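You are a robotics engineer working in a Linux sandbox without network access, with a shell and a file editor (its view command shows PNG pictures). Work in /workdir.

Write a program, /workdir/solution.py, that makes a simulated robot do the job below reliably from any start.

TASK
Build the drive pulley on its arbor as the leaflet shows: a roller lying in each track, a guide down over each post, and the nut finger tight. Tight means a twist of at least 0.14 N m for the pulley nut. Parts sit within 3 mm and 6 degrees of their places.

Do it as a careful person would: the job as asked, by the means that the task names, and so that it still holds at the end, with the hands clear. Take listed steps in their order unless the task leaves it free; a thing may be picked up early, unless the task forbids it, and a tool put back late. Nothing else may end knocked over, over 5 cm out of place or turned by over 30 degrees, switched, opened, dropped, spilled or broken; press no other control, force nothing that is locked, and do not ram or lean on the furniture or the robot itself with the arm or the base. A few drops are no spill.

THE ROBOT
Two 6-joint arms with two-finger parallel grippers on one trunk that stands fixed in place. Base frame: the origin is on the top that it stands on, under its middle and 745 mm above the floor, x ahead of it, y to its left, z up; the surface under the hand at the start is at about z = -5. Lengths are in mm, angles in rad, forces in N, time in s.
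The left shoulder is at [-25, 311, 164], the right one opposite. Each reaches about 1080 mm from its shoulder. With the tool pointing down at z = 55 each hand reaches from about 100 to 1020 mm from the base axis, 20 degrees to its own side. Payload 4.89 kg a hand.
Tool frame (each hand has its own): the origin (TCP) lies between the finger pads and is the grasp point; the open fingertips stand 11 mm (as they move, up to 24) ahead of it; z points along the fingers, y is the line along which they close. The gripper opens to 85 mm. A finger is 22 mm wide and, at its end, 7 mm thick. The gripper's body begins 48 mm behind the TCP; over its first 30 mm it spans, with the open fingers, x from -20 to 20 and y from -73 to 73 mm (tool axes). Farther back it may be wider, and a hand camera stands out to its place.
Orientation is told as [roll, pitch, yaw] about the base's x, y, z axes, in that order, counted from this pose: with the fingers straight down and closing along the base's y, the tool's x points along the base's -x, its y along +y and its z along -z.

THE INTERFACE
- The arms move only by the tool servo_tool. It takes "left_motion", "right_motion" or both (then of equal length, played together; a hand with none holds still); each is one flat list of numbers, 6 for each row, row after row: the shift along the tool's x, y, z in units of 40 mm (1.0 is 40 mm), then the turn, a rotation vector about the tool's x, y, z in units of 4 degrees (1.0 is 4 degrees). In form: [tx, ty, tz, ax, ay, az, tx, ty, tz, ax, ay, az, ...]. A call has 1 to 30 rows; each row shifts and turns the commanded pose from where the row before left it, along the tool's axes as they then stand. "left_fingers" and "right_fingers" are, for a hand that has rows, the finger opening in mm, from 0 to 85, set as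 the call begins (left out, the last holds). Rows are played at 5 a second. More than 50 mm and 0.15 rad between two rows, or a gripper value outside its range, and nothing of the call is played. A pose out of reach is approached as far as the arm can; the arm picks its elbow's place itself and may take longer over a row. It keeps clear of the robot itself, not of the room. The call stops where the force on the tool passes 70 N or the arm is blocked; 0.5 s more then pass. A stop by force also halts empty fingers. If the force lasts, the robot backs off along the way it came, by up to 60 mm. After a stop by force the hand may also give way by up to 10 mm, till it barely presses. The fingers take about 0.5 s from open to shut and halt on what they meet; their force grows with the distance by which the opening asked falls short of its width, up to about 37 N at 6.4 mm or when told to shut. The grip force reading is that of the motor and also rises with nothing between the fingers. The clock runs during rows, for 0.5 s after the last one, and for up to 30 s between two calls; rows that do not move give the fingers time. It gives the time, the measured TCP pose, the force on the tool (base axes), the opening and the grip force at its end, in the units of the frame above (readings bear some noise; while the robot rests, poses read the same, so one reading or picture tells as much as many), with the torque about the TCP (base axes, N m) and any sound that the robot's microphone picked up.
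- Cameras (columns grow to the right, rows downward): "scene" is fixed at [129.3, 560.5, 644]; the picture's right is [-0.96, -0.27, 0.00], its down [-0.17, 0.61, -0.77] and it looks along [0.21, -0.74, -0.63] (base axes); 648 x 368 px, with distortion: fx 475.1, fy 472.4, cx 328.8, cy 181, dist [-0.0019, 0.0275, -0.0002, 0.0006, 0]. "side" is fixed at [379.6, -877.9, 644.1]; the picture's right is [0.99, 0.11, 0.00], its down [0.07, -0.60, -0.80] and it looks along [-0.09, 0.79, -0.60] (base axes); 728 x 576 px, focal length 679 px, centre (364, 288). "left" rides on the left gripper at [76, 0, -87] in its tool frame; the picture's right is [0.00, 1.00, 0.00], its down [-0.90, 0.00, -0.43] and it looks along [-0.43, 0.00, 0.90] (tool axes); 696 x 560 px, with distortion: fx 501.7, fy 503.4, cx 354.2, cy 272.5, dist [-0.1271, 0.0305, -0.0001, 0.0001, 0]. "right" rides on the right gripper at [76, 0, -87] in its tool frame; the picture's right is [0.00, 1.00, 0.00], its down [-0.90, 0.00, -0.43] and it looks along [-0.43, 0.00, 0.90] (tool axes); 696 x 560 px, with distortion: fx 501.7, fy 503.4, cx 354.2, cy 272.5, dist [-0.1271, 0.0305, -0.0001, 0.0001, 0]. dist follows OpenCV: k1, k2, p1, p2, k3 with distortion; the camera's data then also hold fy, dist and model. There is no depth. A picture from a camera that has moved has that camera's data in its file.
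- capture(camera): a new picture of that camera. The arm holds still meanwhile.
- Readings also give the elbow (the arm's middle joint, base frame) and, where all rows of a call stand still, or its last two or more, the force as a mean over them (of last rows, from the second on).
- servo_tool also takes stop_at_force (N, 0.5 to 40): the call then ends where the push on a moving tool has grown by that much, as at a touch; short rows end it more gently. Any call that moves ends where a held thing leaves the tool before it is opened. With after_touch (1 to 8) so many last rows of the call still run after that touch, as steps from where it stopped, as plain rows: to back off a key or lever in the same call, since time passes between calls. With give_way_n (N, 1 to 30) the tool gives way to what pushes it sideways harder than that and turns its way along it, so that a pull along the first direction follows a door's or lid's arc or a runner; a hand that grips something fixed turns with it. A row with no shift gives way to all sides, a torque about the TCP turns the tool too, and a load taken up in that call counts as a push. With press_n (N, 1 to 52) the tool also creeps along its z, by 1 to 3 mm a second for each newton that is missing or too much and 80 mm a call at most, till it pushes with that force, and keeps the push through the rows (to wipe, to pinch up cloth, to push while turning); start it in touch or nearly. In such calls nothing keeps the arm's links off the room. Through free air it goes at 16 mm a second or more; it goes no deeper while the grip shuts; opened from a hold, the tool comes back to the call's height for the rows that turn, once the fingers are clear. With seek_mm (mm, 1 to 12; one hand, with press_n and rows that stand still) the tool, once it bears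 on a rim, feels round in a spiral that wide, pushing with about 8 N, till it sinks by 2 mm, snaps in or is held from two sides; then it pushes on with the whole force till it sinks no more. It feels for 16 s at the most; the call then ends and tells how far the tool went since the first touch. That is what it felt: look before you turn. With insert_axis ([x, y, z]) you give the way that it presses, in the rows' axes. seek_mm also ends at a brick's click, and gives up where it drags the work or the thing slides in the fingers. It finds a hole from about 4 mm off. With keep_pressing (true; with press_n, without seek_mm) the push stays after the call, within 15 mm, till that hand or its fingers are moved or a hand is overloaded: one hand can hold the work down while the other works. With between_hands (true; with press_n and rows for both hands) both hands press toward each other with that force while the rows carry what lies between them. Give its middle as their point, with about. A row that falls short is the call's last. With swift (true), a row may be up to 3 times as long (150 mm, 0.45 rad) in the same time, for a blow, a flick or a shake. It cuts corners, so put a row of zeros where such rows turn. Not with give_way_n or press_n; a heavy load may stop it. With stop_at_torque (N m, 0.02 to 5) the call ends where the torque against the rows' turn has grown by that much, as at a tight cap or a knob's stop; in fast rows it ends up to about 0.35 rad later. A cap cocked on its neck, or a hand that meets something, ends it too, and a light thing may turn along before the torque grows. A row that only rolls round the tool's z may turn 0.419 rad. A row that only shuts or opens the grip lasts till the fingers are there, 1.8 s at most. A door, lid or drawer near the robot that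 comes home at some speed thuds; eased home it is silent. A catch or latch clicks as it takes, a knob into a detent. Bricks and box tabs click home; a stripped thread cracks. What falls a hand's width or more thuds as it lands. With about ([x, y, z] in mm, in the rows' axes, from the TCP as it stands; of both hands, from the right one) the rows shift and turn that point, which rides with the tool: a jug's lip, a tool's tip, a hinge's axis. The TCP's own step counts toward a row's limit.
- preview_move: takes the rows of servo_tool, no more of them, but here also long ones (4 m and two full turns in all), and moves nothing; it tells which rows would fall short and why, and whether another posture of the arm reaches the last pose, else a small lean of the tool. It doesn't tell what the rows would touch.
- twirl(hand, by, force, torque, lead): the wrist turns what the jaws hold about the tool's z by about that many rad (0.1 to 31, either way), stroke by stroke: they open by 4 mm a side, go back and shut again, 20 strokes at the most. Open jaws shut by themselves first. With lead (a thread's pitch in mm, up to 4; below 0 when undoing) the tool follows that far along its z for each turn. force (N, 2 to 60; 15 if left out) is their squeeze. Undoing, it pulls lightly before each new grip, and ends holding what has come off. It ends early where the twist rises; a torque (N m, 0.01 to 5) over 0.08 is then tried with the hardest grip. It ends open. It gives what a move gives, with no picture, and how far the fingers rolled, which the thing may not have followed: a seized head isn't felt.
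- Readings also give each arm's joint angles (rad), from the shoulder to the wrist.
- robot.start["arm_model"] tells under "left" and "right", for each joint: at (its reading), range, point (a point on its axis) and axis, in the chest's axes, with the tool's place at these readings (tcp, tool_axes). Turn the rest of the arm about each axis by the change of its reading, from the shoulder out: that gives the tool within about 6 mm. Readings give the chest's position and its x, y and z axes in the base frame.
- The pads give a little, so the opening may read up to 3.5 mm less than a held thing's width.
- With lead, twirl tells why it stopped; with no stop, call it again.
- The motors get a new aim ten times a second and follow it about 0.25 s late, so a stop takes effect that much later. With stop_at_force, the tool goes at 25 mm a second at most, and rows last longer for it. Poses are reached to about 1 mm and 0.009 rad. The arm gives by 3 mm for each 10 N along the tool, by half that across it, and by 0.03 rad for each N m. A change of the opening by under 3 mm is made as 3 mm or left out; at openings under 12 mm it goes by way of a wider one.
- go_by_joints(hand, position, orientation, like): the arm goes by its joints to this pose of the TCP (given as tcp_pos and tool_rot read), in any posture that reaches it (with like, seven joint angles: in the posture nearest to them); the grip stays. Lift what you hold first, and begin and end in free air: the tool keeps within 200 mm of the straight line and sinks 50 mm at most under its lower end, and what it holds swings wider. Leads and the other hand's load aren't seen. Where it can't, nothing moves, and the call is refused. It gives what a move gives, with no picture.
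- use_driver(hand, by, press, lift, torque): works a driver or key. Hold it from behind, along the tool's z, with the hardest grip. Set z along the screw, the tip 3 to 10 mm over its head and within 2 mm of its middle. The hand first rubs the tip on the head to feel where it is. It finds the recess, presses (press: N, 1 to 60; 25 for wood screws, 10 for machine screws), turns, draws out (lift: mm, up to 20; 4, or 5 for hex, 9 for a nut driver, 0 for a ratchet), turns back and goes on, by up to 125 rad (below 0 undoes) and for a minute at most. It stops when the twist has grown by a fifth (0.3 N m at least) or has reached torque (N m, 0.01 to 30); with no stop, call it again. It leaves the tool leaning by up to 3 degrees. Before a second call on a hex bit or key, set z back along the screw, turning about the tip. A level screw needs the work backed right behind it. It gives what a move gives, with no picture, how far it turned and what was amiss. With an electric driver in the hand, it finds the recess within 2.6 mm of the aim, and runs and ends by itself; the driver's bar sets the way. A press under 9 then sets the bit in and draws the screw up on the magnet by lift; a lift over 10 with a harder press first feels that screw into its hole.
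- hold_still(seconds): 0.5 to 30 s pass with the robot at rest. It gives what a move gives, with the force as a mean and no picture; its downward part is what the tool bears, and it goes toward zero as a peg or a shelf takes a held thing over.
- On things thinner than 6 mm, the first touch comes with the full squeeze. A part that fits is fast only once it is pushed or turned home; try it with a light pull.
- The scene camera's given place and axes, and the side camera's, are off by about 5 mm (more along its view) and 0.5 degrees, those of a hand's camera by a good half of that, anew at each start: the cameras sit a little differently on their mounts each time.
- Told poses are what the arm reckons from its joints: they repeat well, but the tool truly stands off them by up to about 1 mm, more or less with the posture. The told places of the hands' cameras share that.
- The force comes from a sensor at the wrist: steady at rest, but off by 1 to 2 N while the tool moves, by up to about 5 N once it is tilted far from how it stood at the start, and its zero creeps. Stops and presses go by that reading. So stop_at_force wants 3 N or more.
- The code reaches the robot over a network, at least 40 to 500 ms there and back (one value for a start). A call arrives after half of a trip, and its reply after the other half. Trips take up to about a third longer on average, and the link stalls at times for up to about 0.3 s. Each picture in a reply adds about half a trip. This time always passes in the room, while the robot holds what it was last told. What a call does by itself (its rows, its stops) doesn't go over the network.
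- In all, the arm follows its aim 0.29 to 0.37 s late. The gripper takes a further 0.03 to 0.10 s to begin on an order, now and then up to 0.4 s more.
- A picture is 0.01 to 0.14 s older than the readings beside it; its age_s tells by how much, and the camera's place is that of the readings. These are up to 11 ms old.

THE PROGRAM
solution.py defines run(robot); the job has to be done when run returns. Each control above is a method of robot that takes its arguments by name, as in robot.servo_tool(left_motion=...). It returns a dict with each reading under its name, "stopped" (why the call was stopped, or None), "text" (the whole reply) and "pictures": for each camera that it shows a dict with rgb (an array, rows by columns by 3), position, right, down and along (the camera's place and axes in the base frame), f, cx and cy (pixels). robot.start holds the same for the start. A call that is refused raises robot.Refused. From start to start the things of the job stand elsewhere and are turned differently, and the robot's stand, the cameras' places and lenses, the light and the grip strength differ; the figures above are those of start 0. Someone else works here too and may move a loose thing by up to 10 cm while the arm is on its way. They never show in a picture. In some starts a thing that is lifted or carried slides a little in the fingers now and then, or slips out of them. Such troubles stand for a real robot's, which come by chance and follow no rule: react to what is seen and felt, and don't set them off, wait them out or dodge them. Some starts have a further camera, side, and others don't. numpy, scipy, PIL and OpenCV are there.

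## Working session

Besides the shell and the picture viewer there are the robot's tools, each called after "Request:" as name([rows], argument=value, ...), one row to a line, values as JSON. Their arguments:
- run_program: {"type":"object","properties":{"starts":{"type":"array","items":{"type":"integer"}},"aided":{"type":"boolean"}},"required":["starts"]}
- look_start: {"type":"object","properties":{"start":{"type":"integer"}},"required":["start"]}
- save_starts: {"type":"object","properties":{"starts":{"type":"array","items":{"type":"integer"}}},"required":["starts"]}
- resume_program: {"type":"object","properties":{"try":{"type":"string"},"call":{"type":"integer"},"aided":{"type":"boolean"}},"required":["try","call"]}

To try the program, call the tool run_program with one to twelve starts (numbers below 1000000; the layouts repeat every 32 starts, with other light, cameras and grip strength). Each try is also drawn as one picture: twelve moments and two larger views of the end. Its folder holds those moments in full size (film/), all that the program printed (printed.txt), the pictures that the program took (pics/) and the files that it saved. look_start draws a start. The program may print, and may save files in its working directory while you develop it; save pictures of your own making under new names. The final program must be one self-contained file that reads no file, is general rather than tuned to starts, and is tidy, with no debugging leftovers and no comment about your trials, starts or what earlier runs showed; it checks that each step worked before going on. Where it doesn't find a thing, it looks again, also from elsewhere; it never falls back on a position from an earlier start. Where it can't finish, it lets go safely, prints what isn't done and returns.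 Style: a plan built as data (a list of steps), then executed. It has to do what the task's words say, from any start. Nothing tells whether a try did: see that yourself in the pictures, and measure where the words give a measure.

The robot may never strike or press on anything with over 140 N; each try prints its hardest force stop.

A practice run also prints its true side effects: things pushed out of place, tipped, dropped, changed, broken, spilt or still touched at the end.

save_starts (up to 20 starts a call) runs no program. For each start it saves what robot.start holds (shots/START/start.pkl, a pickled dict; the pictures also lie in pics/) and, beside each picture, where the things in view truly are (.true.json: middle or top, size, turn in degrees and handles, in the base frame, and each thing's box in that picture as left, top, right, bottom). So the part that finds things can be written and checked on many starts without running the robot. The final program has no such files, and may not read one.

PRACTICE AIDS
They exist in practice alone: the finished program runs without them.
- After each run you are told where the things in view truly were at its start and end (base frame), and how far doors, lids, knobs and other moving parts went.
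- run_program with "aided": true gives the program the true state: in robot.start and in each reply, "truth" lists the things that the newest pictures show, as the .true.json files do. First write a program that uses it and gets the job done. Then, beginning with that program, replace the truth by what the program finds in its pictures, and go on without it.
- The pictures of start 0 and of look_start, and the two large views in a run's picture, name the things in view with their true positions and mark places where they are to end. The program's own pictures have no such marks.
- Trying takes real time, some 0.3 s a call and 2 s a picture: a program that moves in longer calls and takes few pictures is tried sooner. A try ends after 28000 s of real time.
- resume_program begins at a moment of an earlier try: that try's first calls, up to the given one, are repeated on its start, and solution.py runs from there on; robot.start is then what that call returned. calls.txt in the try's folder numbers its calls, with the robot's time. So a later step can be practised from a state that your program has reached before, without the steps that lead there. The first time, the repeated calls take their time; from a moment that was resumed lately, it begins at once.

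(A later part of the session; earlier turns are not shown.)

```bash
cd /workdir && cat src/40_fit.py src/45_find.py
```

```text
# ---------------------------------------------------------------- fitting shapes to pictures

def visible_edges(kind, eye, spacing):
    """Points and tangents on those edges of a kind that it doesn't hide from an eye itself."""
    points, tangents = map(np.vstack, zip(*[slab.edges(eye, spacing) for slab in kind.slabs]))
    rays = points[:, None] + unit(eye - points)[:, None] * np.geomspace(0.7, 1.5 * kind.radius, 20)[:, None]
    shown = kind.distance(rays).min(1) > -0.2 - kind.radius / 400
    return points[shown], tangents[shown]


@cache
def rough_edges(kind, direction):
    return visible_edges(kind, 350 * unit(np.array(direction)), kind.radius / 18 + 1)


def outline(thing, view, relief=None):
    """Points and tangents, in the thing's frame, on its edges; with a relief, only those that nothing covers."""
    spacing = max(1.6 / view.scale(thing.place), thing.kind.radius / 28)
    points, tangents = visible_edges(thing.kind, local_points(thing.frame, view.eye), spacing)
    if relief is None:
        return points, tangents
    placed = carry_points(thing.frame, points)
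    shown = view.shows(placed) & (view.at(relief, view.project(placed)) < placed[:, 2] + 1.5)
    return points[shown], tangents[shown]


def drawn(frame, view, points, tangents):
    """An outline's pixels and their normals."""
    pixels, ahead = view.project(carry_points(frame, np.array([points, points + 0.2 * tangents])))
    return pixels, unit(ahead - pixels)[:, ::-1] * [1, -1]


def nearest_edges(view, pixels, normals, reach):
    """How far along each normal the likeliest edge lies, and how far it can be trusted."""
    steps = np.arange(-np.ceil(reach) - 1, reach + 1.6, 0.5)
    lines = pixels[:, None] + normals[:, None] * steps[:, None]
    profile = np.mean([cv2.remap(view.smooth, np.float32(lines + aside * normals[:, None, ::-1] * [1, -1]), None,
                                 cv2.INTER_CUBIC, borderMode=cv2.BORDER_REPLICATE) for aside in (-1, 0, 1)], axis=0)
    slope = length(profile[:, 2:] - profile[:, :-2]) / np.sqrt(profile.mean((1, 2)) + 10)[:, None]
    before, here, after, steps = slope[:, :-2], slope[:, 1:-1], slope[:, 2:], steps[2:-2]
    merit = np.sqrt(here) * ((here > before) & (here >= after)) * np.exp(-(steps / reach) ** 2)
    best = np.arange(len(pixels)), merit.argmax(1)
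    bend = np.minimum(before[best] - 2 * here[best] + after[best], -1e-6)
    offsets = steps[best[1]] + np.clip(0.25 * (before[best] - after[best]) / bend, -0.5, 0.5)
    return offsets, (merit[best] > 0) * np.clip(here[best] - 0.25, 0, 1)


def fit(thing, views, freedoms, reach=2.0, hiders=(), arm=None):
    """The thing, moved till its edges lie on those in the pictures.

    Each row of `freedoms` is a twist by which the thing may well be off, and edges are sought within `reach`
    millimetres. With `arm`, the mount of that arm's camera is fitted as well."""
    reliefs = [view.relief(hiders) for view in views]
    spreads = MOUNT_SPREAD if arm else np.zeros((0, 6))
    start = arm.mount if arm else None
    amounts = np.zeros(len(freedoms) + len(spreads))
    found = Thing(thing.kind, thing.frame)
    for count, share in enumerate((1, 1, 0.7, 0.5, 0.3, 0.2, 0, 0)):
        if count in (0, 3):
            outlines = [outline(found, view, relief) for view, relief in zip(views, reliefs)]
        matrix, wanted = np.eye(len(amounts)), -amounts
        for view, (points, tangents) in zip(views, outlines):
            if len(points) < 8:
                continue
            pixels, normals = drawn(found.frame, view, points, tangents)
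            span = max(1.6, share * reach * view.scale(found.place))
            offsets, trust = nearest_edges(view, pixels, normals, span)
            moved = [view.project(carry_points(nudged(found.frame, 0.01 * twist), points)) for twist in freedoms]
            moved += [view.project(carry_points(found.frame, points), arm.mount + 0.01 * spread)
                      if view.arm is arm else pixels for spread in spreads]
            slopes = np.sum((moved - pixels) * normals, -1) / 0.01
            weights = trust / (1 + (2.5 * offsets / span) ** 2) ** 2 / span ** 2
            matrix += slopes * weights @ slopes.T
            wanted += slopes * weights @ offsets
        amounts = amounts + np.linalg.solve(matrix, wanted)
        found.frame = nudged(thing.frame, amounts[:len(freedoms)] @ freedoms)
        if arm:
            arm.mount = start + amounts[len(freedoms):] @ spreads
    return found


MOUNT_SPREAD = np.diag([3, 3, 6, 0.01, 0.01, 0.01])
ANYHOW = np.diag([10, 10, 10, 0.3, 0.3, 0.3])
ON_LEVEL, UPRIGHT = ANYHOW[[0, 1, 5]], ANYHOW[[0, 1, 2, 5]]
ROUGHLY_LEVEL, MAYBE_LEANING = UPRIGHT * [1, 1, 0.15, 1, 1, 1], ANYHOW * [1, 1, 0.15, 0.1, 0.1, 1]


# ---------------------------------------------------------------- recognising things

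LEAST_MATCH = 0.33


def level_for(view, place, detail):
    """How often the picture is to be halved for a pixel to span about `detail` millimetres."""
    return max(0, round(np.log2(view.scale(place) * detail)))


def match(thing, view, relief):
    """How well the picture bears a thing out, from 0 to 1: it wants edges all round, and its colour standing out."""
    kind = thing.kind
    points, tangents = outline(thing, view, relief)
    free, covered = view.open & (relief < thing.top), view.silhouette([thing])
    around = cv2.dilate(np.uint8(covered), None, iterations=int(2 + 3 * view.scale(thing.place))) > covered
    if len(points) < 12 or not (covered & free).any() or not (around & free).any():
        return 0.0
    pixels, normals = drawn(thing.frame, view, points, tangents)
    agreement = view.edge_agreement(pixels[None], normals, level_for(view, thing.place, 0.35 + kind.radius / 250))[0]
    sectors = heading((pixels - view.project(thing.place)).T) // (PI / 4)
    by_sector = np.sort([agreement[sectors == sector].mean() for sector in np.unique(sectors)])
    edges = np.average(by_sector, weights=[3, 4, 3, 2, 1, 1, 1, 1, 1][:len(by_sector)])
    colour = view.colours[kind.colour]
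    standing_out = colour[covered & free].mean() - 0.7 * colour[around & free].mean()
    in_sight = min(len(points) / len(outline(thing, view)[0]), len(by_sector) / 8)
    doubt = ramp(in_sight, 0.2, 0.8) if kind.radius > 50 else ramp(in_sight, 0.4, 0.9)
    return float(edges * ramp(standing_out, -0.1, 0.6) * doubt)


def resting_frames(kind, place, step):
    """The ways in which a thing can rest on a level at a place, `step` millimetres apart at its rim."""
    frames = []
    for topple in (0 * Z, *kind.topples):
        folds = kind.folds if not topple.any() else 1 + (topple is ON_SIDE and kind.folds != 1)
        count = int(np.ceil(2 * PI * kind.radius / folds / step)) if folds else 1
        lift = -(kind.hull @ turn(topple)[2]).min()
        frames += [pose(place + Z * lift, turn(Z * 2 * PI * k / count / max(folds, 1)) @ turn(topple))
                   for k in range(count)]
    return frames


def search(kind, frames, span, view, hiders):
    """The best match of a kind in a picture, within `span` millimetres of one of the frames, or None."""
    place = frames[0][:3, 3]
    level = level_for(view, place, 0.45 + kind.radius / 45)
    step = 1.3 * 2 ** level / view.scale(place)
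    steps = np.arange(-span, span + step, step)
    shifts = grid(steps, steps, [0])
    guesses = []
    for frame in frames:
        points, tangents = rough_edges(kind, tuple(np.rint(12 * unit(local_points(frame, view.eye)))))
        pixels, normals = drawn(frame, view, points, tangents)
        slopes = view.project(carry_points(frame, points) + np.array([[X], [Y]])) - pixels
        agreement = view.edge_agreement(pixels + np.tensordot(shifts[:, :2], slopes, 1), normals, level).mean(1)
        guesses.append(Thing(kind, shifted(frame, shifts[agreement.argmax()]), agreement.max()))
    guesses.sort(key=lambda guess: -guess.score)
    tried, found = [], []
    near = [thing for thing in hiders if length(thing.place - place) < thing.kind.radius + kind.radius + span + 10]
    for guess in guesses:
        if len(tried) == 4 or guess.score < max(0.3, 0.78 * guesses[0].score):
            break
        if any(np.linalg.norm((guess.frame - frame)[:3, :3]) * kind.radius < 5 * step for frame in tried):
            continue
        tried.append(guess.frame)
        thing = fit(guess, [view], MAYBE_LEANING if kind.topples else ROUGHLY_LEVEL, 2 * step, near)
        thing.score = match(thing, view, view.relief(near))
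        found.append(thing)
    return max(found, key=lambda thing: thing.score, default=None)


def spots(view, colour, size, height, allowed):
    """The places on a level where the picture shows a patch of a colour, of about that radius."""
    radius = size * view.scale(view.on_level(view.centre, height))
    shrink = max(1, int(radius / 4))
    patches = cv2.resize(np.float32(view.colours[colour] * allowed), None, None, 1 / shrink, 1 / shrink, cv2.INTER_AREA)
    patches, radius = blurred(patches, 0.5 * radius / shrink), radius / shrink
    around = np.sort([ndimage.shift(patches, way, order=0) for way in circle(2 * radius, 12)], axis=0)
    standing_out = patches - around[5:9].mean(0)
    peaks = (standing_out == ndimage.maximum_filter(standing_out, int(1.8 * radius))) & (standing_out > 0.25)
    rows, columns = np.nonzero(peaks)
    order = np.argsort(-standing_out[peaks])[:16]
    pixels = (np.c_[columns, rows][order] + 0.5) * shrink - 0.5
    return view.on_level(pixels, height) if len(pixels) else []


def recognise(kinds, view, table, hiders):
    """The things of these kinds that a picture shows, the surest first."""
    allowed = view.open & (view.relief(hiders) < table + 11)
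    found = []
    for kind in kinds:
        size = 0.9 * np.sqrt(np.prod(np.sort(np.ptp(kind.hull, axis=0))[1:])) / 2
        support = table + (RAIL_TOP - 4 if kind in (SPACER, WASHER) else 0)
        for spot in spots(view, kind.colour, size, table + 13, allowed):
            sight = np.linspace(spot, view.eye, 40)
            if any(thing.distance(sight).min() < 5 for thing in hiders if thing.kind is LEAFLET):
                continue
            frames = resting_frames(kind, np.r_[spot[:2], support], 2.6 + kind.radius / 25)
            found.append(search(kind, frames, 3 + 0.6 * kind.radius, view, hiders))
    kept, taken = [], np.zeros_like(view.open)
    for thing in sorted(filter(None, found), key=lambda thing: -thing.score * thing.kind.radius ** 0.4):
        covered = view.silhouette([thing])
        if thing.score > LEAST_MATCH and taken[covered].mean() < 0.3:
            kept.append(thing)
            taken |= covered
    return kept


def find_leaflet(views, arbor):
    """The leaflet, which stands somewhere behind the arbor, by its border against the mat, or None."""
    foot, slope = np.linspace([-97, -200, 0], [-97, 200, 0], 16), np.linspace([-92, 0, 9], [-10, 0, 152], 8)
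    border = np.vstack([foot, slope + 210 * Y, slope - 210 * Y])
    outward = 11 * np.repeat([-X, -X, Y, -Y], 8, axis=0)
    frames = np.array([arbor.frame @ pose(place, axes) for axes in map(turn, np.arange(-0.6, 0.61, 0.04)[:, None] * Z)
                       for place in grid(np.arange(200, 440, 12), np.arange(-264, 270, 12), [0])])
    scores = np.zeros(len(frames))
    for view, (point, way) in itertools.product(views, zip(border, outward)):
        pixels = view.project(np.array([frames[:, :3] @ np.r_[point + side * way, 1] for side in (1, -1)]))
        outside, inside = view.at(view.colours["mat"], pixels)
        scores += (outside - inside) * view.at(view.open, pixels).all(0)
    if scores.max() < 12:
        return None
    mean = frames[scores > 0.93 * scores.max()].mean(0)
    return fit(Thing(LEAFLET, pose(mean[:3, 3]) @ spun(heading(mean[:3, 0]))), views, ON_LEVEL, 10)
```

```bash
cd /workdir && cat src/50_rig.py src/60_bench.py
```

```text
# ---------------------------------------------------------------- moving about

BODY_MARGIN, ROOM_MARGIN, TRAVEL_MARGIN = 6.0, 12.0, 14.0
PARKINGS = [(swing, reach, 430.0, 0.0, 0.0, 0.0) for swing, reach in
            ((-1.2, 380), (-0.8, 380), (-1.7, 380), (-0.4, 380), (-2.3, 380), (0.0, 360), (-2.8, 380), (0.35, 340),
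             (0.7, 340))]


def line(start, end, step=40.0, swing=0.13):
    """Poses along a straight line, without the first."""
    rotation = turn_of(start[:3, :3].T @ end[:3, :3])
    shift = end[:3, 3] - start[:3, 3]
    count = max(1, int(np.ceil(max(length(shift) / step, length(rotation) / swing))))
    return [pose(start[:3, 3] + shift * k / count, start[:3, :3] @ turn(rotation * k / count))
            for k in range(1, count + 1)]


def rows_through(start, tools):
    rows = []
    for before, after in zip([start, *tools], tools):
        step = inverse(before) @ after
        rows += [*step[:3, 3] / 40, *np.degrees(turn_of(step[:3, :3])) / 4]
    return [float(value) for value in rows]


def spaced(tools, step, swing):
    """Thins a dense path out to rows that are no longer than given, and shorter at its ends."""
    shifts = length(np.diff(tools[:, :3, 3], axis=0))
    turns = np.linalg.norm(np.diff(tools[:, :3, :3], axis=0), axis=(1, 2)) / np.sqrt(2)
    progress = np.r_[0, np.cumsum(np.maximum(shifts / step, turns / swing))]
    paces = np.r_[0.5, np.ones(max(0, int(np.ceil(progress[-1] - 1.4)))), 0.6, 0.3]
    marks = np.cumsum(paces)[:-1] * progress[-1] / paces.sum()
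    return tools[np.unique(np.r_[np.searchsorted(progress, marks), len(tools) - 1])]


class Rig:
    """The robot, and what it knows of the room."""

    def __init__(self, robot):
        self.robot = robot
        self.arms = [Arm(name, robot.start) for name in ("right", "left")]
        self.active = self.arms[0]
        self.parked = set()
        self.calibrated = {}
        self.things = []
        self.table = -5.0         # roughly; it is measured on the arbor's base
        self.unseen_up_to = 275.0    # anything may stand this high until the table has been looked over
        self.wall = None          # (outward direction, distance)

    def other(self, arm):
        return self.arms[1 - self.arms.index(arm)]

    def note(self, reply):
        for arm in self.arms:
            arm.read(reply)
        return reply

    # ---- clearances

    def robot_room(self, arm, tools, opening):
        """The room to spare from the mast, the arm's own links, the wall and the leaflet, for each pose."""
        upper, forearm, wrist = arm.link_balls(tools)
        hand = self._hand(arm, tools, opening, coarse=True)
        whole = np.concatenate([upper[:, 6:], forearm, wrist, hand], 1)
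        room = np.min([gap_between(whole, MAST), gap_between(np.concatenate([wrist, hand], 1), upper),
                       gap_between(hand, forearm[:, :-1])], axis=0) - BODY_MARGIN
        if self.wall is not None:
            room = np.minimum(room, (self.wall[1] - whole[..., :3] @ self.wall[0] - whole[..., 3])[:, 8:].min(1))
        for thing in self.things:
            if thing.kind is LEAFLET:
                room = np.minimum(room, (thing.distance(whole[..., :3]) - whole[..., 3]).min(1) - ROOM_MARGIN)
        return np.where(arm.reaches(tools), room, -np.inf)

    def room_from_other(self, arm, tools, opening, other_tool):
        whole = np.concatenate([*arm.link_balls(tools), self._hand(arm, tools, opening, coarse=True)], 1)
        return gap_between(whole, self.other(arm).all_balls(other_tool)) - BODY_MARGIN

    def gap_to_things(self, arm, tools, opening, ignore=()):
        """The gap between the hand, with its load, and the things on the table, for each pose."""
        hand = np.concatenate([self._hand(arm, tools, opening), arm.link_balls(tools)[2]], 1)
        gaps = hand[..., 2] - hand[..., 3] - self.table - self.unseen_up_to
        for thing in self.things:
            near = length(hand[..., :3] - thing.place) - hand[..., 3] < thing.kind.radius + 20
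            if thing not in ignore and near.any():
                gaps[near] = np.minimum(gaps[near], thing.distance(hand[near][:, :3]) - hand[near][:, 3])
        return gaps.min(1)

    @staticmethod
    def _hand(arm, tools, opening, coarse=False):
        hand = hand_balls(opening)
        if arm.load:
            hull = arm.load.kind.hull
            hand = np.vstack([hand, balls(carry_points(arm.load.frame, hull[::1 + len(hull) // 90]), 0)])
        if coarse:
            hand = np.vstack([hand[hand[:, 3] > 0], hand[hand[:, 3] == 0][::9]])
        places = np.einsum("nij,mj->nmi", tools[:, :3, :3], hand[:, :3]) + tools[:, None, :3, 3]
        return np.concatenate([places, np.broadcast_to(hand[:, 3:], places.shape[:2] + (1,))], -1)

    # ---- routes

    def route(self, arm, goal, opening, other_tool):
        """The lowest clear way to a pose, or None."""
        def rooms(tools):
            robot = np.minimum(self.robot_room(arm, tools, opening),
                               self.room_from_other(arm, tools, opening, other_tool))
            return np.array([robot.min(), self.gap_to_things(arm, tools, opening).min() - TRAVEL_MARGIN])

        ends = np.array([arm.tool, goal])
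        needed = np.minimum(rooms(ends) - 2, [8, 0])
        heights = ends[:, 2, 3]
        share = np.linspace(0, 1, 600)
        for rise, bulge in itertools.product((None, 0, 35, 75, 130, 200, 290), (0, -80, 80, -170, 170)):
            lifted = ends.copy()
            if rise is not None:
                lifted[:, 2, 3] = heights.max() + rise
            postures = np.linspace(*arm.posture(lifted), len(share))
            postures[:, 1] += bulge * np.sin(PI * share)
            across = arm.tools(postures)
            across[:, 2, 3] = np.linspace(*lifted[:, 2, 3], len(share))
            path = np.concatenate([np.linspace(ends[0], lifted[0], 200), across, np.linspace(lifted[1], ends[1], 200)])
            if arm.reaches(path[200:]).all() and (rooms(spaced(path, 20, 0.12)) >= needed).all():
                return list(spaced(path, 34 if arm.load else 39, 0.13))
        return None

    def accepts(self, arm, tools):
        """Whether the robot's own check lets the arm pass through these poses."""
        tools = tools[::-(1 + len(tools) // 30)][::-1]
        try:
            reply = self.robot.preview_move(**{arm.name + "_motion": rows_through(arm.aim, tools)})
        except self.robot.Refused:
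            return False
        return not any("would fall short" in key for key in reply)

    def stands_for(self, arm, tools, opening):
        """The poses in which the other arm may wait while this one takes the given poses."""
        other = self.other(arm)
        stands = other.tools(np.array(PARKINGS))
        stands = list(stands[self.robot_room(other, stands, other.opening) > 15]) if self.wall else []
        if other in self.parked or not stands:
            stands.insert(0, other.tool)
        return [stand for stand in stands if self.room_from_other(arm, np.array(tools), opening, stand).min() > 0]

    def travel(self, arm, goal, then=(), fingers=None, sight=None):
        """Goes to a pose, with room left for the poses that follow. Tells whether there was a way."""
        other = self.other(arm)
        opening = arm.opening if fingers is None else fingers
        for stand in self.stands_for(arm, [goal, *then], opening):
            if sight is not None and gap_between(sight, other.all_balls(stand)) < 0:
                continue
            way = self.route(arm, goal, opening, stand)
            if way is None:
                continue
            if stand is not other.tool:
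                aside = self.route(other, stand, other.opening, arm.tool)
                if aside is None or not self.accepts(other, aside):
                    continue
                self.move(other, aside)
                self.parked.add(other)
            if not self.accepts(arm, way + list(then)):
                return False
            self.active = arm
            self.parked.discard(arm)
            self.move(arm, way + [goal], fingers)
            return True
        return False

    # ---- motion

    def play(self, arm, tools, fingers=None, **options):
        """Plays rows through the given poses. Gives the reason if they were stopped."""
        if fingers is not None:
            options[arm.name + "_fingers"] = float(fingers)
        while len(tools):
            batch, tools = list(tools[:30]), list(tools[30:])
            options[arm.name + "_motion"] = rows_through(arm.aim, batch)
            stopped = self.note(self.robot.servo_tool(**options))["stopped"]
            arm.reckon_aim(arm.tool if stopped else batch[-1])
            if stopped and "left the tool" in stopped and not arm.load:    # bent fingertips only sprang back
                tools = batch[np.argmin([np.linalg.norm(tool - arm.tool) for tool in batch]):] + tools
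            elif stopped or length(arm.tool[:3, 3] - batch[-1][:3, 3]) > 9:
                return stopped or "the arm fell short"
        return None

    def move(self, arm, tools, fingers=None):
        stopped = self.play(arm, tools, fingers)
        if stopped:
            raise Setback(stopped)

    def set_fingers(self, arm, opening):
        self.play(arm, [arm.aim] * 3, opening)

    # ---- looking

    def snap(self, arm):
        picture = self.robot.capture(camera=arm.name)["pictures"][arm.name]
        other = self.other(arm)
        return View(picture, arm, np.vstack([MAST, other.all_balls(other.tool), arm.link_balls(arm.tool)[0]]))

    def look_at(self, target, distance, arms=None, like=None, unlike=(), spot=18.0):
        """Takes a picture of a point from above: with a tool turned as `like`, if possible, and from
        elsewhere than the eyes `unlike`. Gives None if no hand can get a clear sight of it."""
        leans = [0 * Z] + [turn(Z * k * PI / 4) @ X * lean for lean in (0.25, 0.5, 0.75) for k in range(8)]
        axes = np.array([turn(lean) @ turn(Z * k * PI / 6) @ FINGERS_DOWN @ turn(Y * CAMERA_TILT)
                         for lean in leans for k in range(12)])
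        eyes = target - distance * axes @ CAMERA_AXIS
        tools = np.array([pose(eye - axis @ CAMERA_PLACE, axis) for eye, axis in zip(eyes, axes)])
        cost = 4 * np.repeat(length(np.array(leans)), 12) + 1.5 * np.arccos(np.clip(-axes[:, 2, 2], -1, 1))
        if like is not None:
            cost = 10 * np.linalg.norm(axes - like, axis=(1, 2))
        for eye in unlike:
            cost += 12 * np.maximum(0, 0.45 - length(unit(eyes - target) - unit(eye - target)))
        choices = []
        for arm in arms or self.calibrated or self.arms:
            spin = abs(arm.posture(tools)[:, 5] - arm.posture(arm.tool)[5])
            choices += [(cost[k] + 0.2 * spin[k] + 1.2 * (arm is not self.active), k, arm)
                        for k in np.flatnonzero(arm.reaches(tools))]
        tries = 0
        for _, k, arm in sorted(choices, key=lambda choice: choice[0]):
            tool = tools[k:k + 1]
            sight = np.linspace([*target + 10 * Z, spot], [*eyes[k], 0], 14)
            in_the_way = [thing.distance(sight[2:, :3]) - sight[2:, 3] for thing in self.things
                          if length(thing.place[:2] - target[:2]) > 15 and thing.kind.radius > 50]
            if (self.robot_room(arm, tool, WIDE_OPEN) < 8 or self.gap_to_things(arm, tool, WIDE_OPEN) < TRAVEL_MARGIN
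                    or gap_between(sight, np.vstack([MAST, arm.link_balls(tool[0])[0]])) < 0
                    or np.min(in_the_way, initial=0) < -4):
                continue
            if self.travel(arm, tools[k], fingers=WIDE_OPEN, sight=sight):
                return self.snap(arm)
            tries += 1
            if tries == 25:
                break
        return None


# ---------------------------------------------------------------- keeping track of the table

FAR, NEAR = 470.0, 250.0
FIXTURES = (ARBOR, LEAFLET, RING_BOARD, ROLLER_BOARD, RAIL)
LARGE_PARTS, SMALL_PARTS = (HALF, PLATE), (SPACER, BUSH, ROLLER, GUIDE, WASHER, NUT)
FIRST_LOOKS = [(320, -60), (300, -280), (300, 200), (520, -150), (520, 150)]                   # in the base frame
OVERVIEW = [(0, 0), (130, -300), (-150, -280), (-200, 0), (-150, 280), (130, 300), (170, 0)]    # in the arbor's frame
CALIBRATION = [(-1.5, 0.0, 235), (-0.5, -0.3, 235), (0.0, 0.44, 420), (0.5, 0.75, 235), (1.5, 0.0, 235)]
WALL_BEHIND_ARBOR = 500.0


class Bench(Rig):
    """Finds out, and keeps track of, what lies where."""

    def one(self, kind):
        """The surest thing of a kind; the one on the arbor, if there is one."""
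        return max((thing for thing in self.things if thing.kind is kind), default=None,
                   key=lambda thing: bool(thing.seat) + thing.score)

    def loose(self, *kinds):
        return [thing for thing in self.things if thing.kind in kinds and not thing.seat]

    def neighbours(self, thing):
        return [other for other in self.things if other is not thing and other.kind is not LEAFLET
                and length(other.place - thing.place) < other.kind.radius + thing.kind.radius + 40]

    def beside_arbor(self, x, y):
        return carry_points(self.one(ARBOR).frame, np.array([x, y, 0.0]))

    def find_arbor(self):
        views = [self.snap(arm) for arm in self.arms]
        if max(view.colours["mat"][view.open].mean() for view in views) < 0.03:
            raise Setback("neither hand is over the work table")
        for arm in self.arms:
            self.move(arm, line(arm.tool, shifted(arm.tool, Z * max(3, 400 - arm.tool[2, 3]))))
        for x, y in FIRST_LOOKS:
            view = self.look_at(np.array([x, y, self.table]), FAR)
            for arbor in recognise([ARBOR], view, self.table, []) if view else []:
                around = view.project(carry_points(arbor.frame, np.c_[circle(95), np.zeros(48)]))
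                if arbor.score > 0.5 and view.at(view.colours["mat"], around).mean() > 0.35:
                    arbor.frame = arbor.frame @ spun(PI * (arbor.frame[0, 0] < 0))
                    self.things.append(arbor)
                    return
        raise Setback("the arbor was not found")

    def find_surroundings(self):
        arbor, views = self.one(ARBOR), []
        self.wall = arbor.frame[:3, 0], arbor.frame[:3, 0] @ arbor.place + WALL_BEHIND_ARBOR
        for y in (-170, 170, 0, -330, 330):
            views += filter(None, [self.look_at(self.beside_arbor(200, y), FAR)])
            leaflet = find_leaflet(views, arbor) if len(views) > 1 else None
            if leaflet:
                self.things.append(leaflet)
                self.unseen_up_to = 50.0
                return
        raise Setback("the leaflet's stand was not found, so the hands cannot keep clear of it")

    def calibrate(self):
        """Measures the arbor and the mounts of the hand cameras together, from several sides."""
        arbor = self.one(ARBOR)
        for arm in (self.other(self.active), self.active):
            facing = heading(arbor.place - arm.base)
            views = [self.look_at(arbor.place + 25 * Z, distance, [arm], turn(Z * (facing + yaw)) @ FINGERS_DOWN
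                                  @ turn(Y * tilt)) for yaw, tilt, distance in CALIBRATION]
            views = list(filter(None, views))
            if len(views) < 4:
                continue
            measured = arbor
            for reach in (7, 3, 1):
                measured = fit(measured, views, UPRIGHT, reach, arm=arm)
            if np.median([match(measured, view, view.relief([])) for view in views]) < 0.4:
                continue
            if not self.calibrated:
                arbor.frame, self.table = measured.frame, measured.place[2]
            self.calibrated[arm] = measured.place - arbor.place
        if not self.calibrated:
            raise Setback("the hand cameras could not be calibrated on the arbor")

    def survey(self):
        views = [self.look_at(self.beside_arbor(x, y), FAR) for x, y in OVERVIEW]
        views, standing = list(filter(None, views)), list(self.things)
        boards = [board for view in views for board in recognise((RING_BOARD, ROLLER_BOARD), view, self.table, standing)]
        for board in sorted(boards, key=lambda board: -board.score):
            if board.score > 0.5 and not self.one(board.kind):
                self.things.append(board)
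        for view in views:
            self.study(view)
        self.unseen_up_to = 0.0

    def study(self, view):
        """Brings what is known of the loose parts up to date with a picture. Gives those that it shows."""
        shown = []
        for kinds in (LARGE_PARTS, SMALL_PARTS):
            known = self.loose(*kinds)
            hiders = [thing for thing in self.things if thing not in self.loose(*kinds, *SMALL_PARTS, RAIL)]
            seen = recognise(kinds, view, self.table, hiders)
            for old in known:
                rivals = [new for new in seen if new.overlaps(old)]
                if self.in_plain_sight(old, view) or any(new.score > old.score for new in rivals):
                    self.things.remove(old)
                else:
                    seen = [new for new in seen if new not in rivals]
            self.things += seen
            shown += seen
        return shown

    def in_plain_sight(self, thing, view):
        if length(thing.place - view.eye) > 1.3 * NEAR:
            return False
        hull = carry_points(thing.frame, thing.kind.hull)
        free = view.open & (view.relief(self.neighbours(thing)) < thing.top + 3)
        return view.at(free, view.project(hull)).mean() > 0.75

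    def seek(self, kind):
        """Yields loose things of a kind, each with a close picture of it, looking ever farther afield."""
        places = [self.beside_arbor(x, y) for x, y, _ in
                  sorted(grid(np.arange(-340, 341, 170), np.arange(-500, 501, 200), [0]), key=length)]
        looks = [(self.beside_arbor(x, y), FAR) for x, y in OVERVIEW] + [(place, 1.2 * NEAR) for place in places]
        eyes, examined = [], []
        while True:
            fresh = [thing for thing in self.loose(kind) if sum(length(thing.place - at) < 12 for at in examined) < 2]
            if fresh:
                place = max(fresh, key=self.handiness).place
                examined.append(place)
                view = self.look_at(place, NEAR, unlike=eyes[-1:], spot=min(kind.radius + 4, 40))
            elif looks:
                place, view = None, self.look_at(*looks.pop(0))
            else:
                return
            if view:
                eyes.append(view.eye)
                for thing in self.study(view):
                    if thing.kind is kind and place is not None and length(thing.place - place) < 25:
                        yield thing, view

    def handiness(self, thing):
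        """Sure finds come first, and those that lie where the work is to be done."""
        return thing.score + 0.3 * (length((thing.place - self.one(ARBOR).place)[:2]) < 85)
```

```bash
cd /workdir && cat src/70_hands.py
```

```text
# ---------------------------------------------------------------- picking and placing

@dataclass
class Grip:
    """How the fingers take a kind of part, in its own frame."""
    closings: list       # (direction, width) in which it is held to be fitted
    tips: np.ndarray     # where the middle between the fingertips is then
    others: list = field(default_factory=list)    # further closings, good for moving it on the table
    reversible: bool = True
    leans: tuple = (0.0,)    # leaning lets a corner of each finger dip into a gap


def around(count, width, phase=0.0):
    return [(np.r_[way, 0], width) for way in circle(1, count, phase=phase)]


GRIPS = {
    SPACER: Grip(around(24, 38), -2.5 * Z),
    BUSH: Grip(around(24, 22), 0 * Z),
    HALF: Grip(around(6, 35, PI / 6), 23.3 * Z, reversible=False, leans=(-0.55, 0.55)),
    ROLLER: Grip([(Z, 17), (-Z, 17)], -2 * X - 3.2 * Y, around(24, 20)),
    PLATE: Grip(around(12, 26.6), 4.2 * Z, reversible=False),
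    GUIDE: Grip(around(2, 20, PI / 2), 2 * Z, around(2, 16), reversible=False),
    WASHER: Grip(around(24, 28), -4 * Z),
    NUT: Grip(around(6, 19), -2.8 * Z, around(6, 21, PI / 6)),
}
HOVER = 50.0
TOUCH = 5.0


@dataclass
class Grasp:
    arm: Arm
    frame: np.ndarray    # of the tool, in the thing's frame
    width: float
    cost: float
    down: np.ndarray = None    # the side on which the thing is to be set down; None if it can be fitted as held
    hold: np.ndarray = None    # the thing's frame in the tool's, once its symmetry has been made use of
    opening: float = WIDE_OPEN


def pinch(closing, approach, width, tips):
    """The tool's frame with the middle of its fingertips at a point."""
    return pose(tips - approach * fingertip(width), np.array([np.cross(closing, approach), closing, approach]).T)


def backed_off(tool, distance):
    return shifted(tool, -distance * tool[:3, 2])


def tilted_approaches(thing, closing, tilts):
    """Directions across a closing, in the thing's frame, tilted from the steepest."""
    down = -thing.frame[2, :3]
    if abs(down @ closing) > 0.72:
        return []
    return [turn(closing * tilt) @ unit(down - closing * (down @ closing)) for tilt in tilts]


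def slant(thing, direction):
    """The angle between straight down and a direction in the thing's frame."""
    return np.arccos(np.clip(-thing.frame[2, :3] @ direction, -1, 1))


def fitting_grasps(arm, thing):
    """The grasps in which a part can go onto the arbor."""
    grip = GRIPS[thing.kind]
    straight, guises = -Z, [pose(), pose(axes=turn(PI * X))][:1 + grip.reversible]
    if thing.kind is ROLLER:
        rolls = [spun(heading(way)) for way in tilted_approaches(thing, Z, np.arange(-3, 4) * 0.25)]
        straight, guises = X, [roll @ guise for roll in rolls for guise in guises]
    for guise, (closing, width), lean in itertools.product(guises, grip.closings, grip.leans):
        tool = pinch(closing, turn(closing * lean) @ straight, width, grip.tips + 11 * lean * np.cross(closing, straight))
        if slant(thing, (guise @ tool)[:3, 2]) < 0.85:
            yield Grasp(arm, guise @ tool, width, 4 * slant(thing, guise[:3, :3] @ straight), hold=inverse(tool))


def shifting_grasps(arm, thing):
    """The grasps in which a part can be set down on a free spot, turned nearer to the way it is fitted."""
    grip = GRIPS[thing.kind]
    for closing, width in grip.closings + grip.others if thing.kind.topples else []:
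        for approach in tilted_approaches(thing, closing, (-0.95, -0.8, -0.65, -0.4, -0.2, 0, 0.2, 0.4, 0.65, 0.8, 0.95)):
            if thing.kind is ROLLER:
                sides = [(unit(approach * [1, 1, 0]), 0)] if abs(approach[2]) < 0.95 else []
            else:
                sides = [(-Z, 0), (Z, 0)][:1 + grip.reversible]
            if thing.kind is GUIDE:
                sides += [(side, 12) for side, _ in around(4, 0)]
            for down, still_to_do in sides + [(unit(np.cross(closing, np.cross(closing, thing.frame[2, :3]))), 24)]:
                last_tilt = np.arccos(np.clip(down @ approach, -1, 1))
                if last_tilt > 1.0 or abs(down @ closing) > 0.1:
                    continue
                cost = (12 + still_to_do + 3 * slant(thing, approach) ** 2 + 3 * last_tilt ** 2
                        + 10 * abs(thing.frame[2, :3] @ closing))
                for depth in (4.5, 1.5, -1.0, -3.5):
                    tool = pinch(closing, approach, width, depth * approach)
                    yield Grasp(arm, tool, width, cost - depth / 2, down, inverse(tool))


def standing_on(kind, down, place):
    """A frame in which a thing stands at a place with a direction of its own pointing down."""
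    axes = Rotation.align_vectors([-Z], [down])[0].as_matrix()
    return pose(place - Z * (kind.hull @ axes[2]).min(), axes)


class Hands(Bench):
    """Takes parts up and sets them down."""

    def grasps(self, thing, goals):
        """Yields the grasps for which there is room, here and in one of the thing's goals, the best first."""
        grasps = [grasp for arm in self.calibrated for sort in (fitting_grasps, shifting_grasps)
                  for grasp in sort(arm, thing)]
        for grasp in grasps:
            arm, tool = grasp.arm, thing.frame @ grasp.frame
            grasp.cost += 0.25 * abs(arm.posture(tool)[5] - arm.posture(arm.tool)[5]) + 1.0 * (arm is not self.active)
        grasps.sort(key=lambda grasp: grasp.cost)
        ready = []
        for grasp in grasps:
            while ready and ready[0].cost < grasp.cost:
                yield ready.pop(0)
            if self.leads_to(grasp, goals) and self.size_up(grasp, thing):
                ready = sorted(ready + [grasp], key=lambda grasp: grasp.cost)
        yield from ready

    def leads_to(self, grasp, goals):
        tools = np.array(goals[::1 + len(goals) // 12]) @ inverse(grasp.hold)
        rooms = [self.robot_room(grasp.arm, tools @ spun(slack), grasp.width + 10) for slack in (-0.12, 0.12)]
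        return grasp.down is not None or np.minimum(*rooms).max() > 5

    def size_up(self, grasp, thing):
        """Tells whether there is room for a grasp; chooses its opening, and adds to its cost where it is tight."""
        arm, tool = grasp.arm, self.grasp_pose(grasp, thing)
        way = np.array([backed_off(tool, back) for back in (0, 3, 7, 12, 20, 32, HOVER)])
        room = self.robot_room(arm, way[[0, -1]], grasp.width + 14).min()
        if room < 0:
            return False
        if grasp.down is not None:
            last = standing_on(thing.kind, grasp.down, Z * self.table) @ grasp.frame
            if self.gap_to_things(arm, last[None], grasp.width, ignore=self.things) < 0.7:
                return False
        lifted = np.array([shifted(step, Z * max(0.0, 3 - self.gap_to_things(arm, way[:1], grasp.width, self.things)[0]))
                           for step in way])
        choices = []
        for spare in (14, 9, 5):
            if self.gap_to_things(arm, way, grasp.width + spare, ignore=[thing]).min() > 0.2:
                gap = self.gap_to_things(arm, lifted, grasp.width + spare, ignore=[thing]).min()
                choices.append((min(gap, 2.8, spare / 2 - 1) + 0.02 * spare, spare))
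        if not choices or self.gap_to_things(arm, way[:1], grasp.width, ignore=[thing]) < 0.1:
            return False
        ease, spare = max(choices)
        sight = np.linspace(thing.place, carry_points(way[-1], CAMERA_PLACE), 30)[2:]
        hidden = any(other.distance(sight).min() < 8 for other in self.neighbours(thing))
        grasp.opening = grasp.width + spare
        grasp.cost += 1.5 * (3.1 - ease) + 0.1 * max(0.0, 15 - room) + 2 * hidden
        return bool(self.stands_for(arm, way[[0, -1]], grasp.opening))

    def grasp_pose(self, grasp, thing):
        """The tool's pose for a grasp; the fingertips stop short of whatever a flat ring lies on."""
        tool = thing.frame @ grasp.frame
        if self.lies_flat(thing):
            return backed_off(tool, thing.foot + 0.4 - tool[2, 3] + fingertip(grasp.width))
        return tool

    def lies_flat(self, thing):
        return thing.kind in (SPACER, WASHER) and thing.foot < self.table + RAIL_TOP - 4

    def settled(self, thing):
        """The thing, stood square if it nearly is."""
        up = thing.frame[2, :3]
        squares = [X, Y, Z, -X, -Y, -Z] + ([unit(up * [1, 1, 0])] if thing.kind.folds == 0 else [])
        square = max(squares, key=lambda way: way @ up)
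        if square @ up > np.cos(0.1):
            thing.frame = thing.frame @ pose(axes=turn(np.cross(square, up)))
        return thing

    def note_rail(self, ring):
        board = self.one(RING_BOARD)
        if board and board.distance(ring.place) < 15 and all(rail.distance(ring.place) > 8 for rail in self.loose(RAIL)):
            self.things.append(Thing(RAIL, pose([*ring.place[:2], self.table], board.frame[:3, :3])))

    def reach_for(self, thing, views, goals):
        """Hovers over a thing and measures it from there. Gives the grasp, or None if there is none."""
        if thing.kind in (SPACER, WASHER) and not self.lies_flat(thing):
            self.note_rail(thing)
        for _ in range(3):
            self.settled(thing)
            for grasp in itertools.islice(self.grasps(thing, goals), 40):
                tool = self.grasp_pose(grasp, thing)
                if self.travel(grasp.arm, backed_off(tool, HOVER), [tool], grasp.opening):
                    break
            else:
                return None
            view, others = self.snap(grasp.arm), self.neighbours(thing)
            views = views + [view]
            found = fit(fit(thing, views, UPRIGHT, 5, others), views, ANYHOW, 1.5, others)
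            if match(found, view, view.relief(others)) < 0.8 * LEAST_MATCH:
                raise Setback(f"the {thing.kind.name} is no longer as it was seen")
            thing.frame = fit(self.settled(found), views, UPRIGHT, 1, others).frame
            if self.size_up(grasp, thing) and self.accepts(grasp.arm, [self.grasp_pose(grasp, thing)]):
                return grasp
        return None

    def take(self, thing, grasp):
        arm, tool = grasp.arm, self.grasp_pose(grasp, thing)
        above = backed_off(tool, 30)
        self.move(arm, line(arm.tool, above, 12) + [above], grasp.opening)
        if self.lies_flat(thing):
            tool = self.feel_for_depth(arm, tool, grasp.width)
        elif self.advance(arm, tool, tool[:3, 2]) > 1.5:
            self.withdraw(arm)
            raise Setback(f"the fingers met something on their way to the {thing.kind.name}")
        self.set_fingers(arm, grasp.width - 7)
        if not -4.5 < arm.opening - grasp.width < 1.5:
            self.let_go(arm, grasp.opening)
            raise Setback(f"the fingers missed the {thing.kind.name}")
        self.things.remove(thing)
        arm.load = Thing(thing.kind, pose(local_points(arm.tool, thing.place) * [1, 0, 1], grasp.hold[:3, :3]))
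        self.grip_width = arm.opening
        self.snap(arm)
        self.move(arm, line(arm.tool, shifted(arm.tool, 30 * Z), 10))
        self.check_hold(arm)

    def feel_for_depth(self, arm, tool, width):
        """Sets the fingertips on what lies below the grasp, and lifts them so that they just clear it when shut."""
        if self.advance(arm, backed_off(tool, -4.5), tool[:3, 2]) > 8:
            self.withdraw(arm)
            raise Setback("the fingers met something too early")
        tool = backed_off(arm.tool, fingertip(width) - fingertip(arm.opening) + 0.3)
        self.move(arm, [backed_off(tool, 3), tool, tool])
        return tool

    def advance(self, arm, goal, way=-Z, force=TOUCH, slow=7.0):
        """Goes to a pose along a line, slowly at the end, unless something is felt. Gives the distance left."""
        distance = way @ (goal - arm.tool)[:3, 3]
        marks = [*np.arange(distance - 2.5, slow + 1, -5), *np.arange(2.3, min(slow, distance - 1), 1.3)[::-1]]
        self.play(arm, [shifted(goal, -mark * way) for mark in marks + [0, 0]], stop_at_force=force)
        return way @ (goal - arm.tool)[:3, 3]

    def withdraw(self, arm, distance=HOVER, way=None):
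        way = -arm.aim[:3, 2] if way is None else way
        self.move(arm, [shifted(arm.aim, back * way) for back in [3, *np.arange(10, distance - 3, 14), distance, distance]])

    def let_go(self, arm, opening, distance=HOVER, way=None):
        arm.load = None
        self.set_fingers(arm, opening)
        self.withdraw(arm, distance, way)

    def check_hold(self, arm):
        if arm.opening < self.grip_width - 2.5:
            raise Setback(f"the {arm.load.kind.name} slipped out of the fingers")

    def free_hands(self):
        """Sets down what is held, or notes where it fell."""
        for arm in self.arms:
            if arm.load and arm.opening < self.grip_width - 2.5:
                self.things.append(Thing(arm.load.kind, standing_on(arm.load.kind, -Z, np.r_[arm.held.place[:2], self.table]), 2.0))
                self.let_go(arm, arm.opening, 60, Z)
            elif arm.load:
                self.set_down(arm, -arm.held.frame[2, :3])

    def measure_hold(self, arm):
        """Measures how the load sits in the fingers. Gives the picture."""
        self.check_hold(arm)
        view = self.snap(arm)
        closing = arm.tool[:3, 1]
        freedoms = np.diag([3, 0.5, 0.02, 0.001, 0.001, 0.1]) @ np.kron(np.eye(2), [np.cross(closing, Z), closing, Z])
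        held = fit(arm.held, [view], freedoms, 2)
        arm.load.frame = inverse(arm.tool) @ held.frame
        return view

    def free_spots(self, kind, near):
        spots = np.array([self.beside_arbor(x, y) for x, y, _ in grid(range(-120, 150, 30), range(-330, 331, 30), [0])])
        room = np.min([thing.distance(spots + 5 * Z) for thing in self.things] + [length(spots) - 150]
                      + [length((spots - arm.base)[:, :2]) - 200 for arm in self.arms], axis=0) - kind.radius
        return [spots[k] for k in np.argsort(0.05 * length(spots - near) - np.minimum(room, 70))[:12] if room[k] > 15]

    def set_down(self, arm, down):
        """Sets the load down on a free spot of the table, on the side given."""
        kind, opening = arm.load.kind, self.grip_width + 12
        for spot in self.free_spots(kind, arm.held.place):
            rests = [nudged(standing_on(kind, down, spot), np.r_[0, 0, 0, Z * k * PI / 8]) for k in range(16)]
            rest = self.carry(arm, rests, 25.0, opening)
            if rest is not None:
                self.measure_hold(arm)
                tool = rest @ inverse(arm.load.frame)
                self.move(arm, line(arm.tool, shifted(tool, 15 * Z)))
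                self.advance(arm, shifted(tool, -2 * Z), force=4.0)
                self.things.append(Thing(kind, arm.held.frame, 1.0))
                self.let_go(arm, opening)
                return
        raise Setback(f"there is no free spot for the {kind.name}")

    def carry(self, arm, frames, height, opening, ignore=()):
        """Brings the load to a height above the handiest of some frames, and gives that, or None."""
        tools = np.array(frames) @ inverse(arm.load.frame)
        raised = pose(Z * height) @ tools
        room = np.minimum(self.robot_room(arm, tools, opening), self.robot_room(arm, raised, opening))
        gaps = self.gap_to_things(arm, pose(8 * Z) @ tools, opening, ignore)
        spins = arm.posture(tools)[:, 5]
        cost = 0.3 * abs(spins - arm.posture(arm.tool)[5]) + 0.4 * abs(spins) - 0.05 * np.clip(room, 0, 30)
        for k in np.argsort(cost):
            if room[k] > 0 and gaps[k] > 6 and self.travel(arm, raised[k], [tools[k]]):
                return frames[k]
        return None
```

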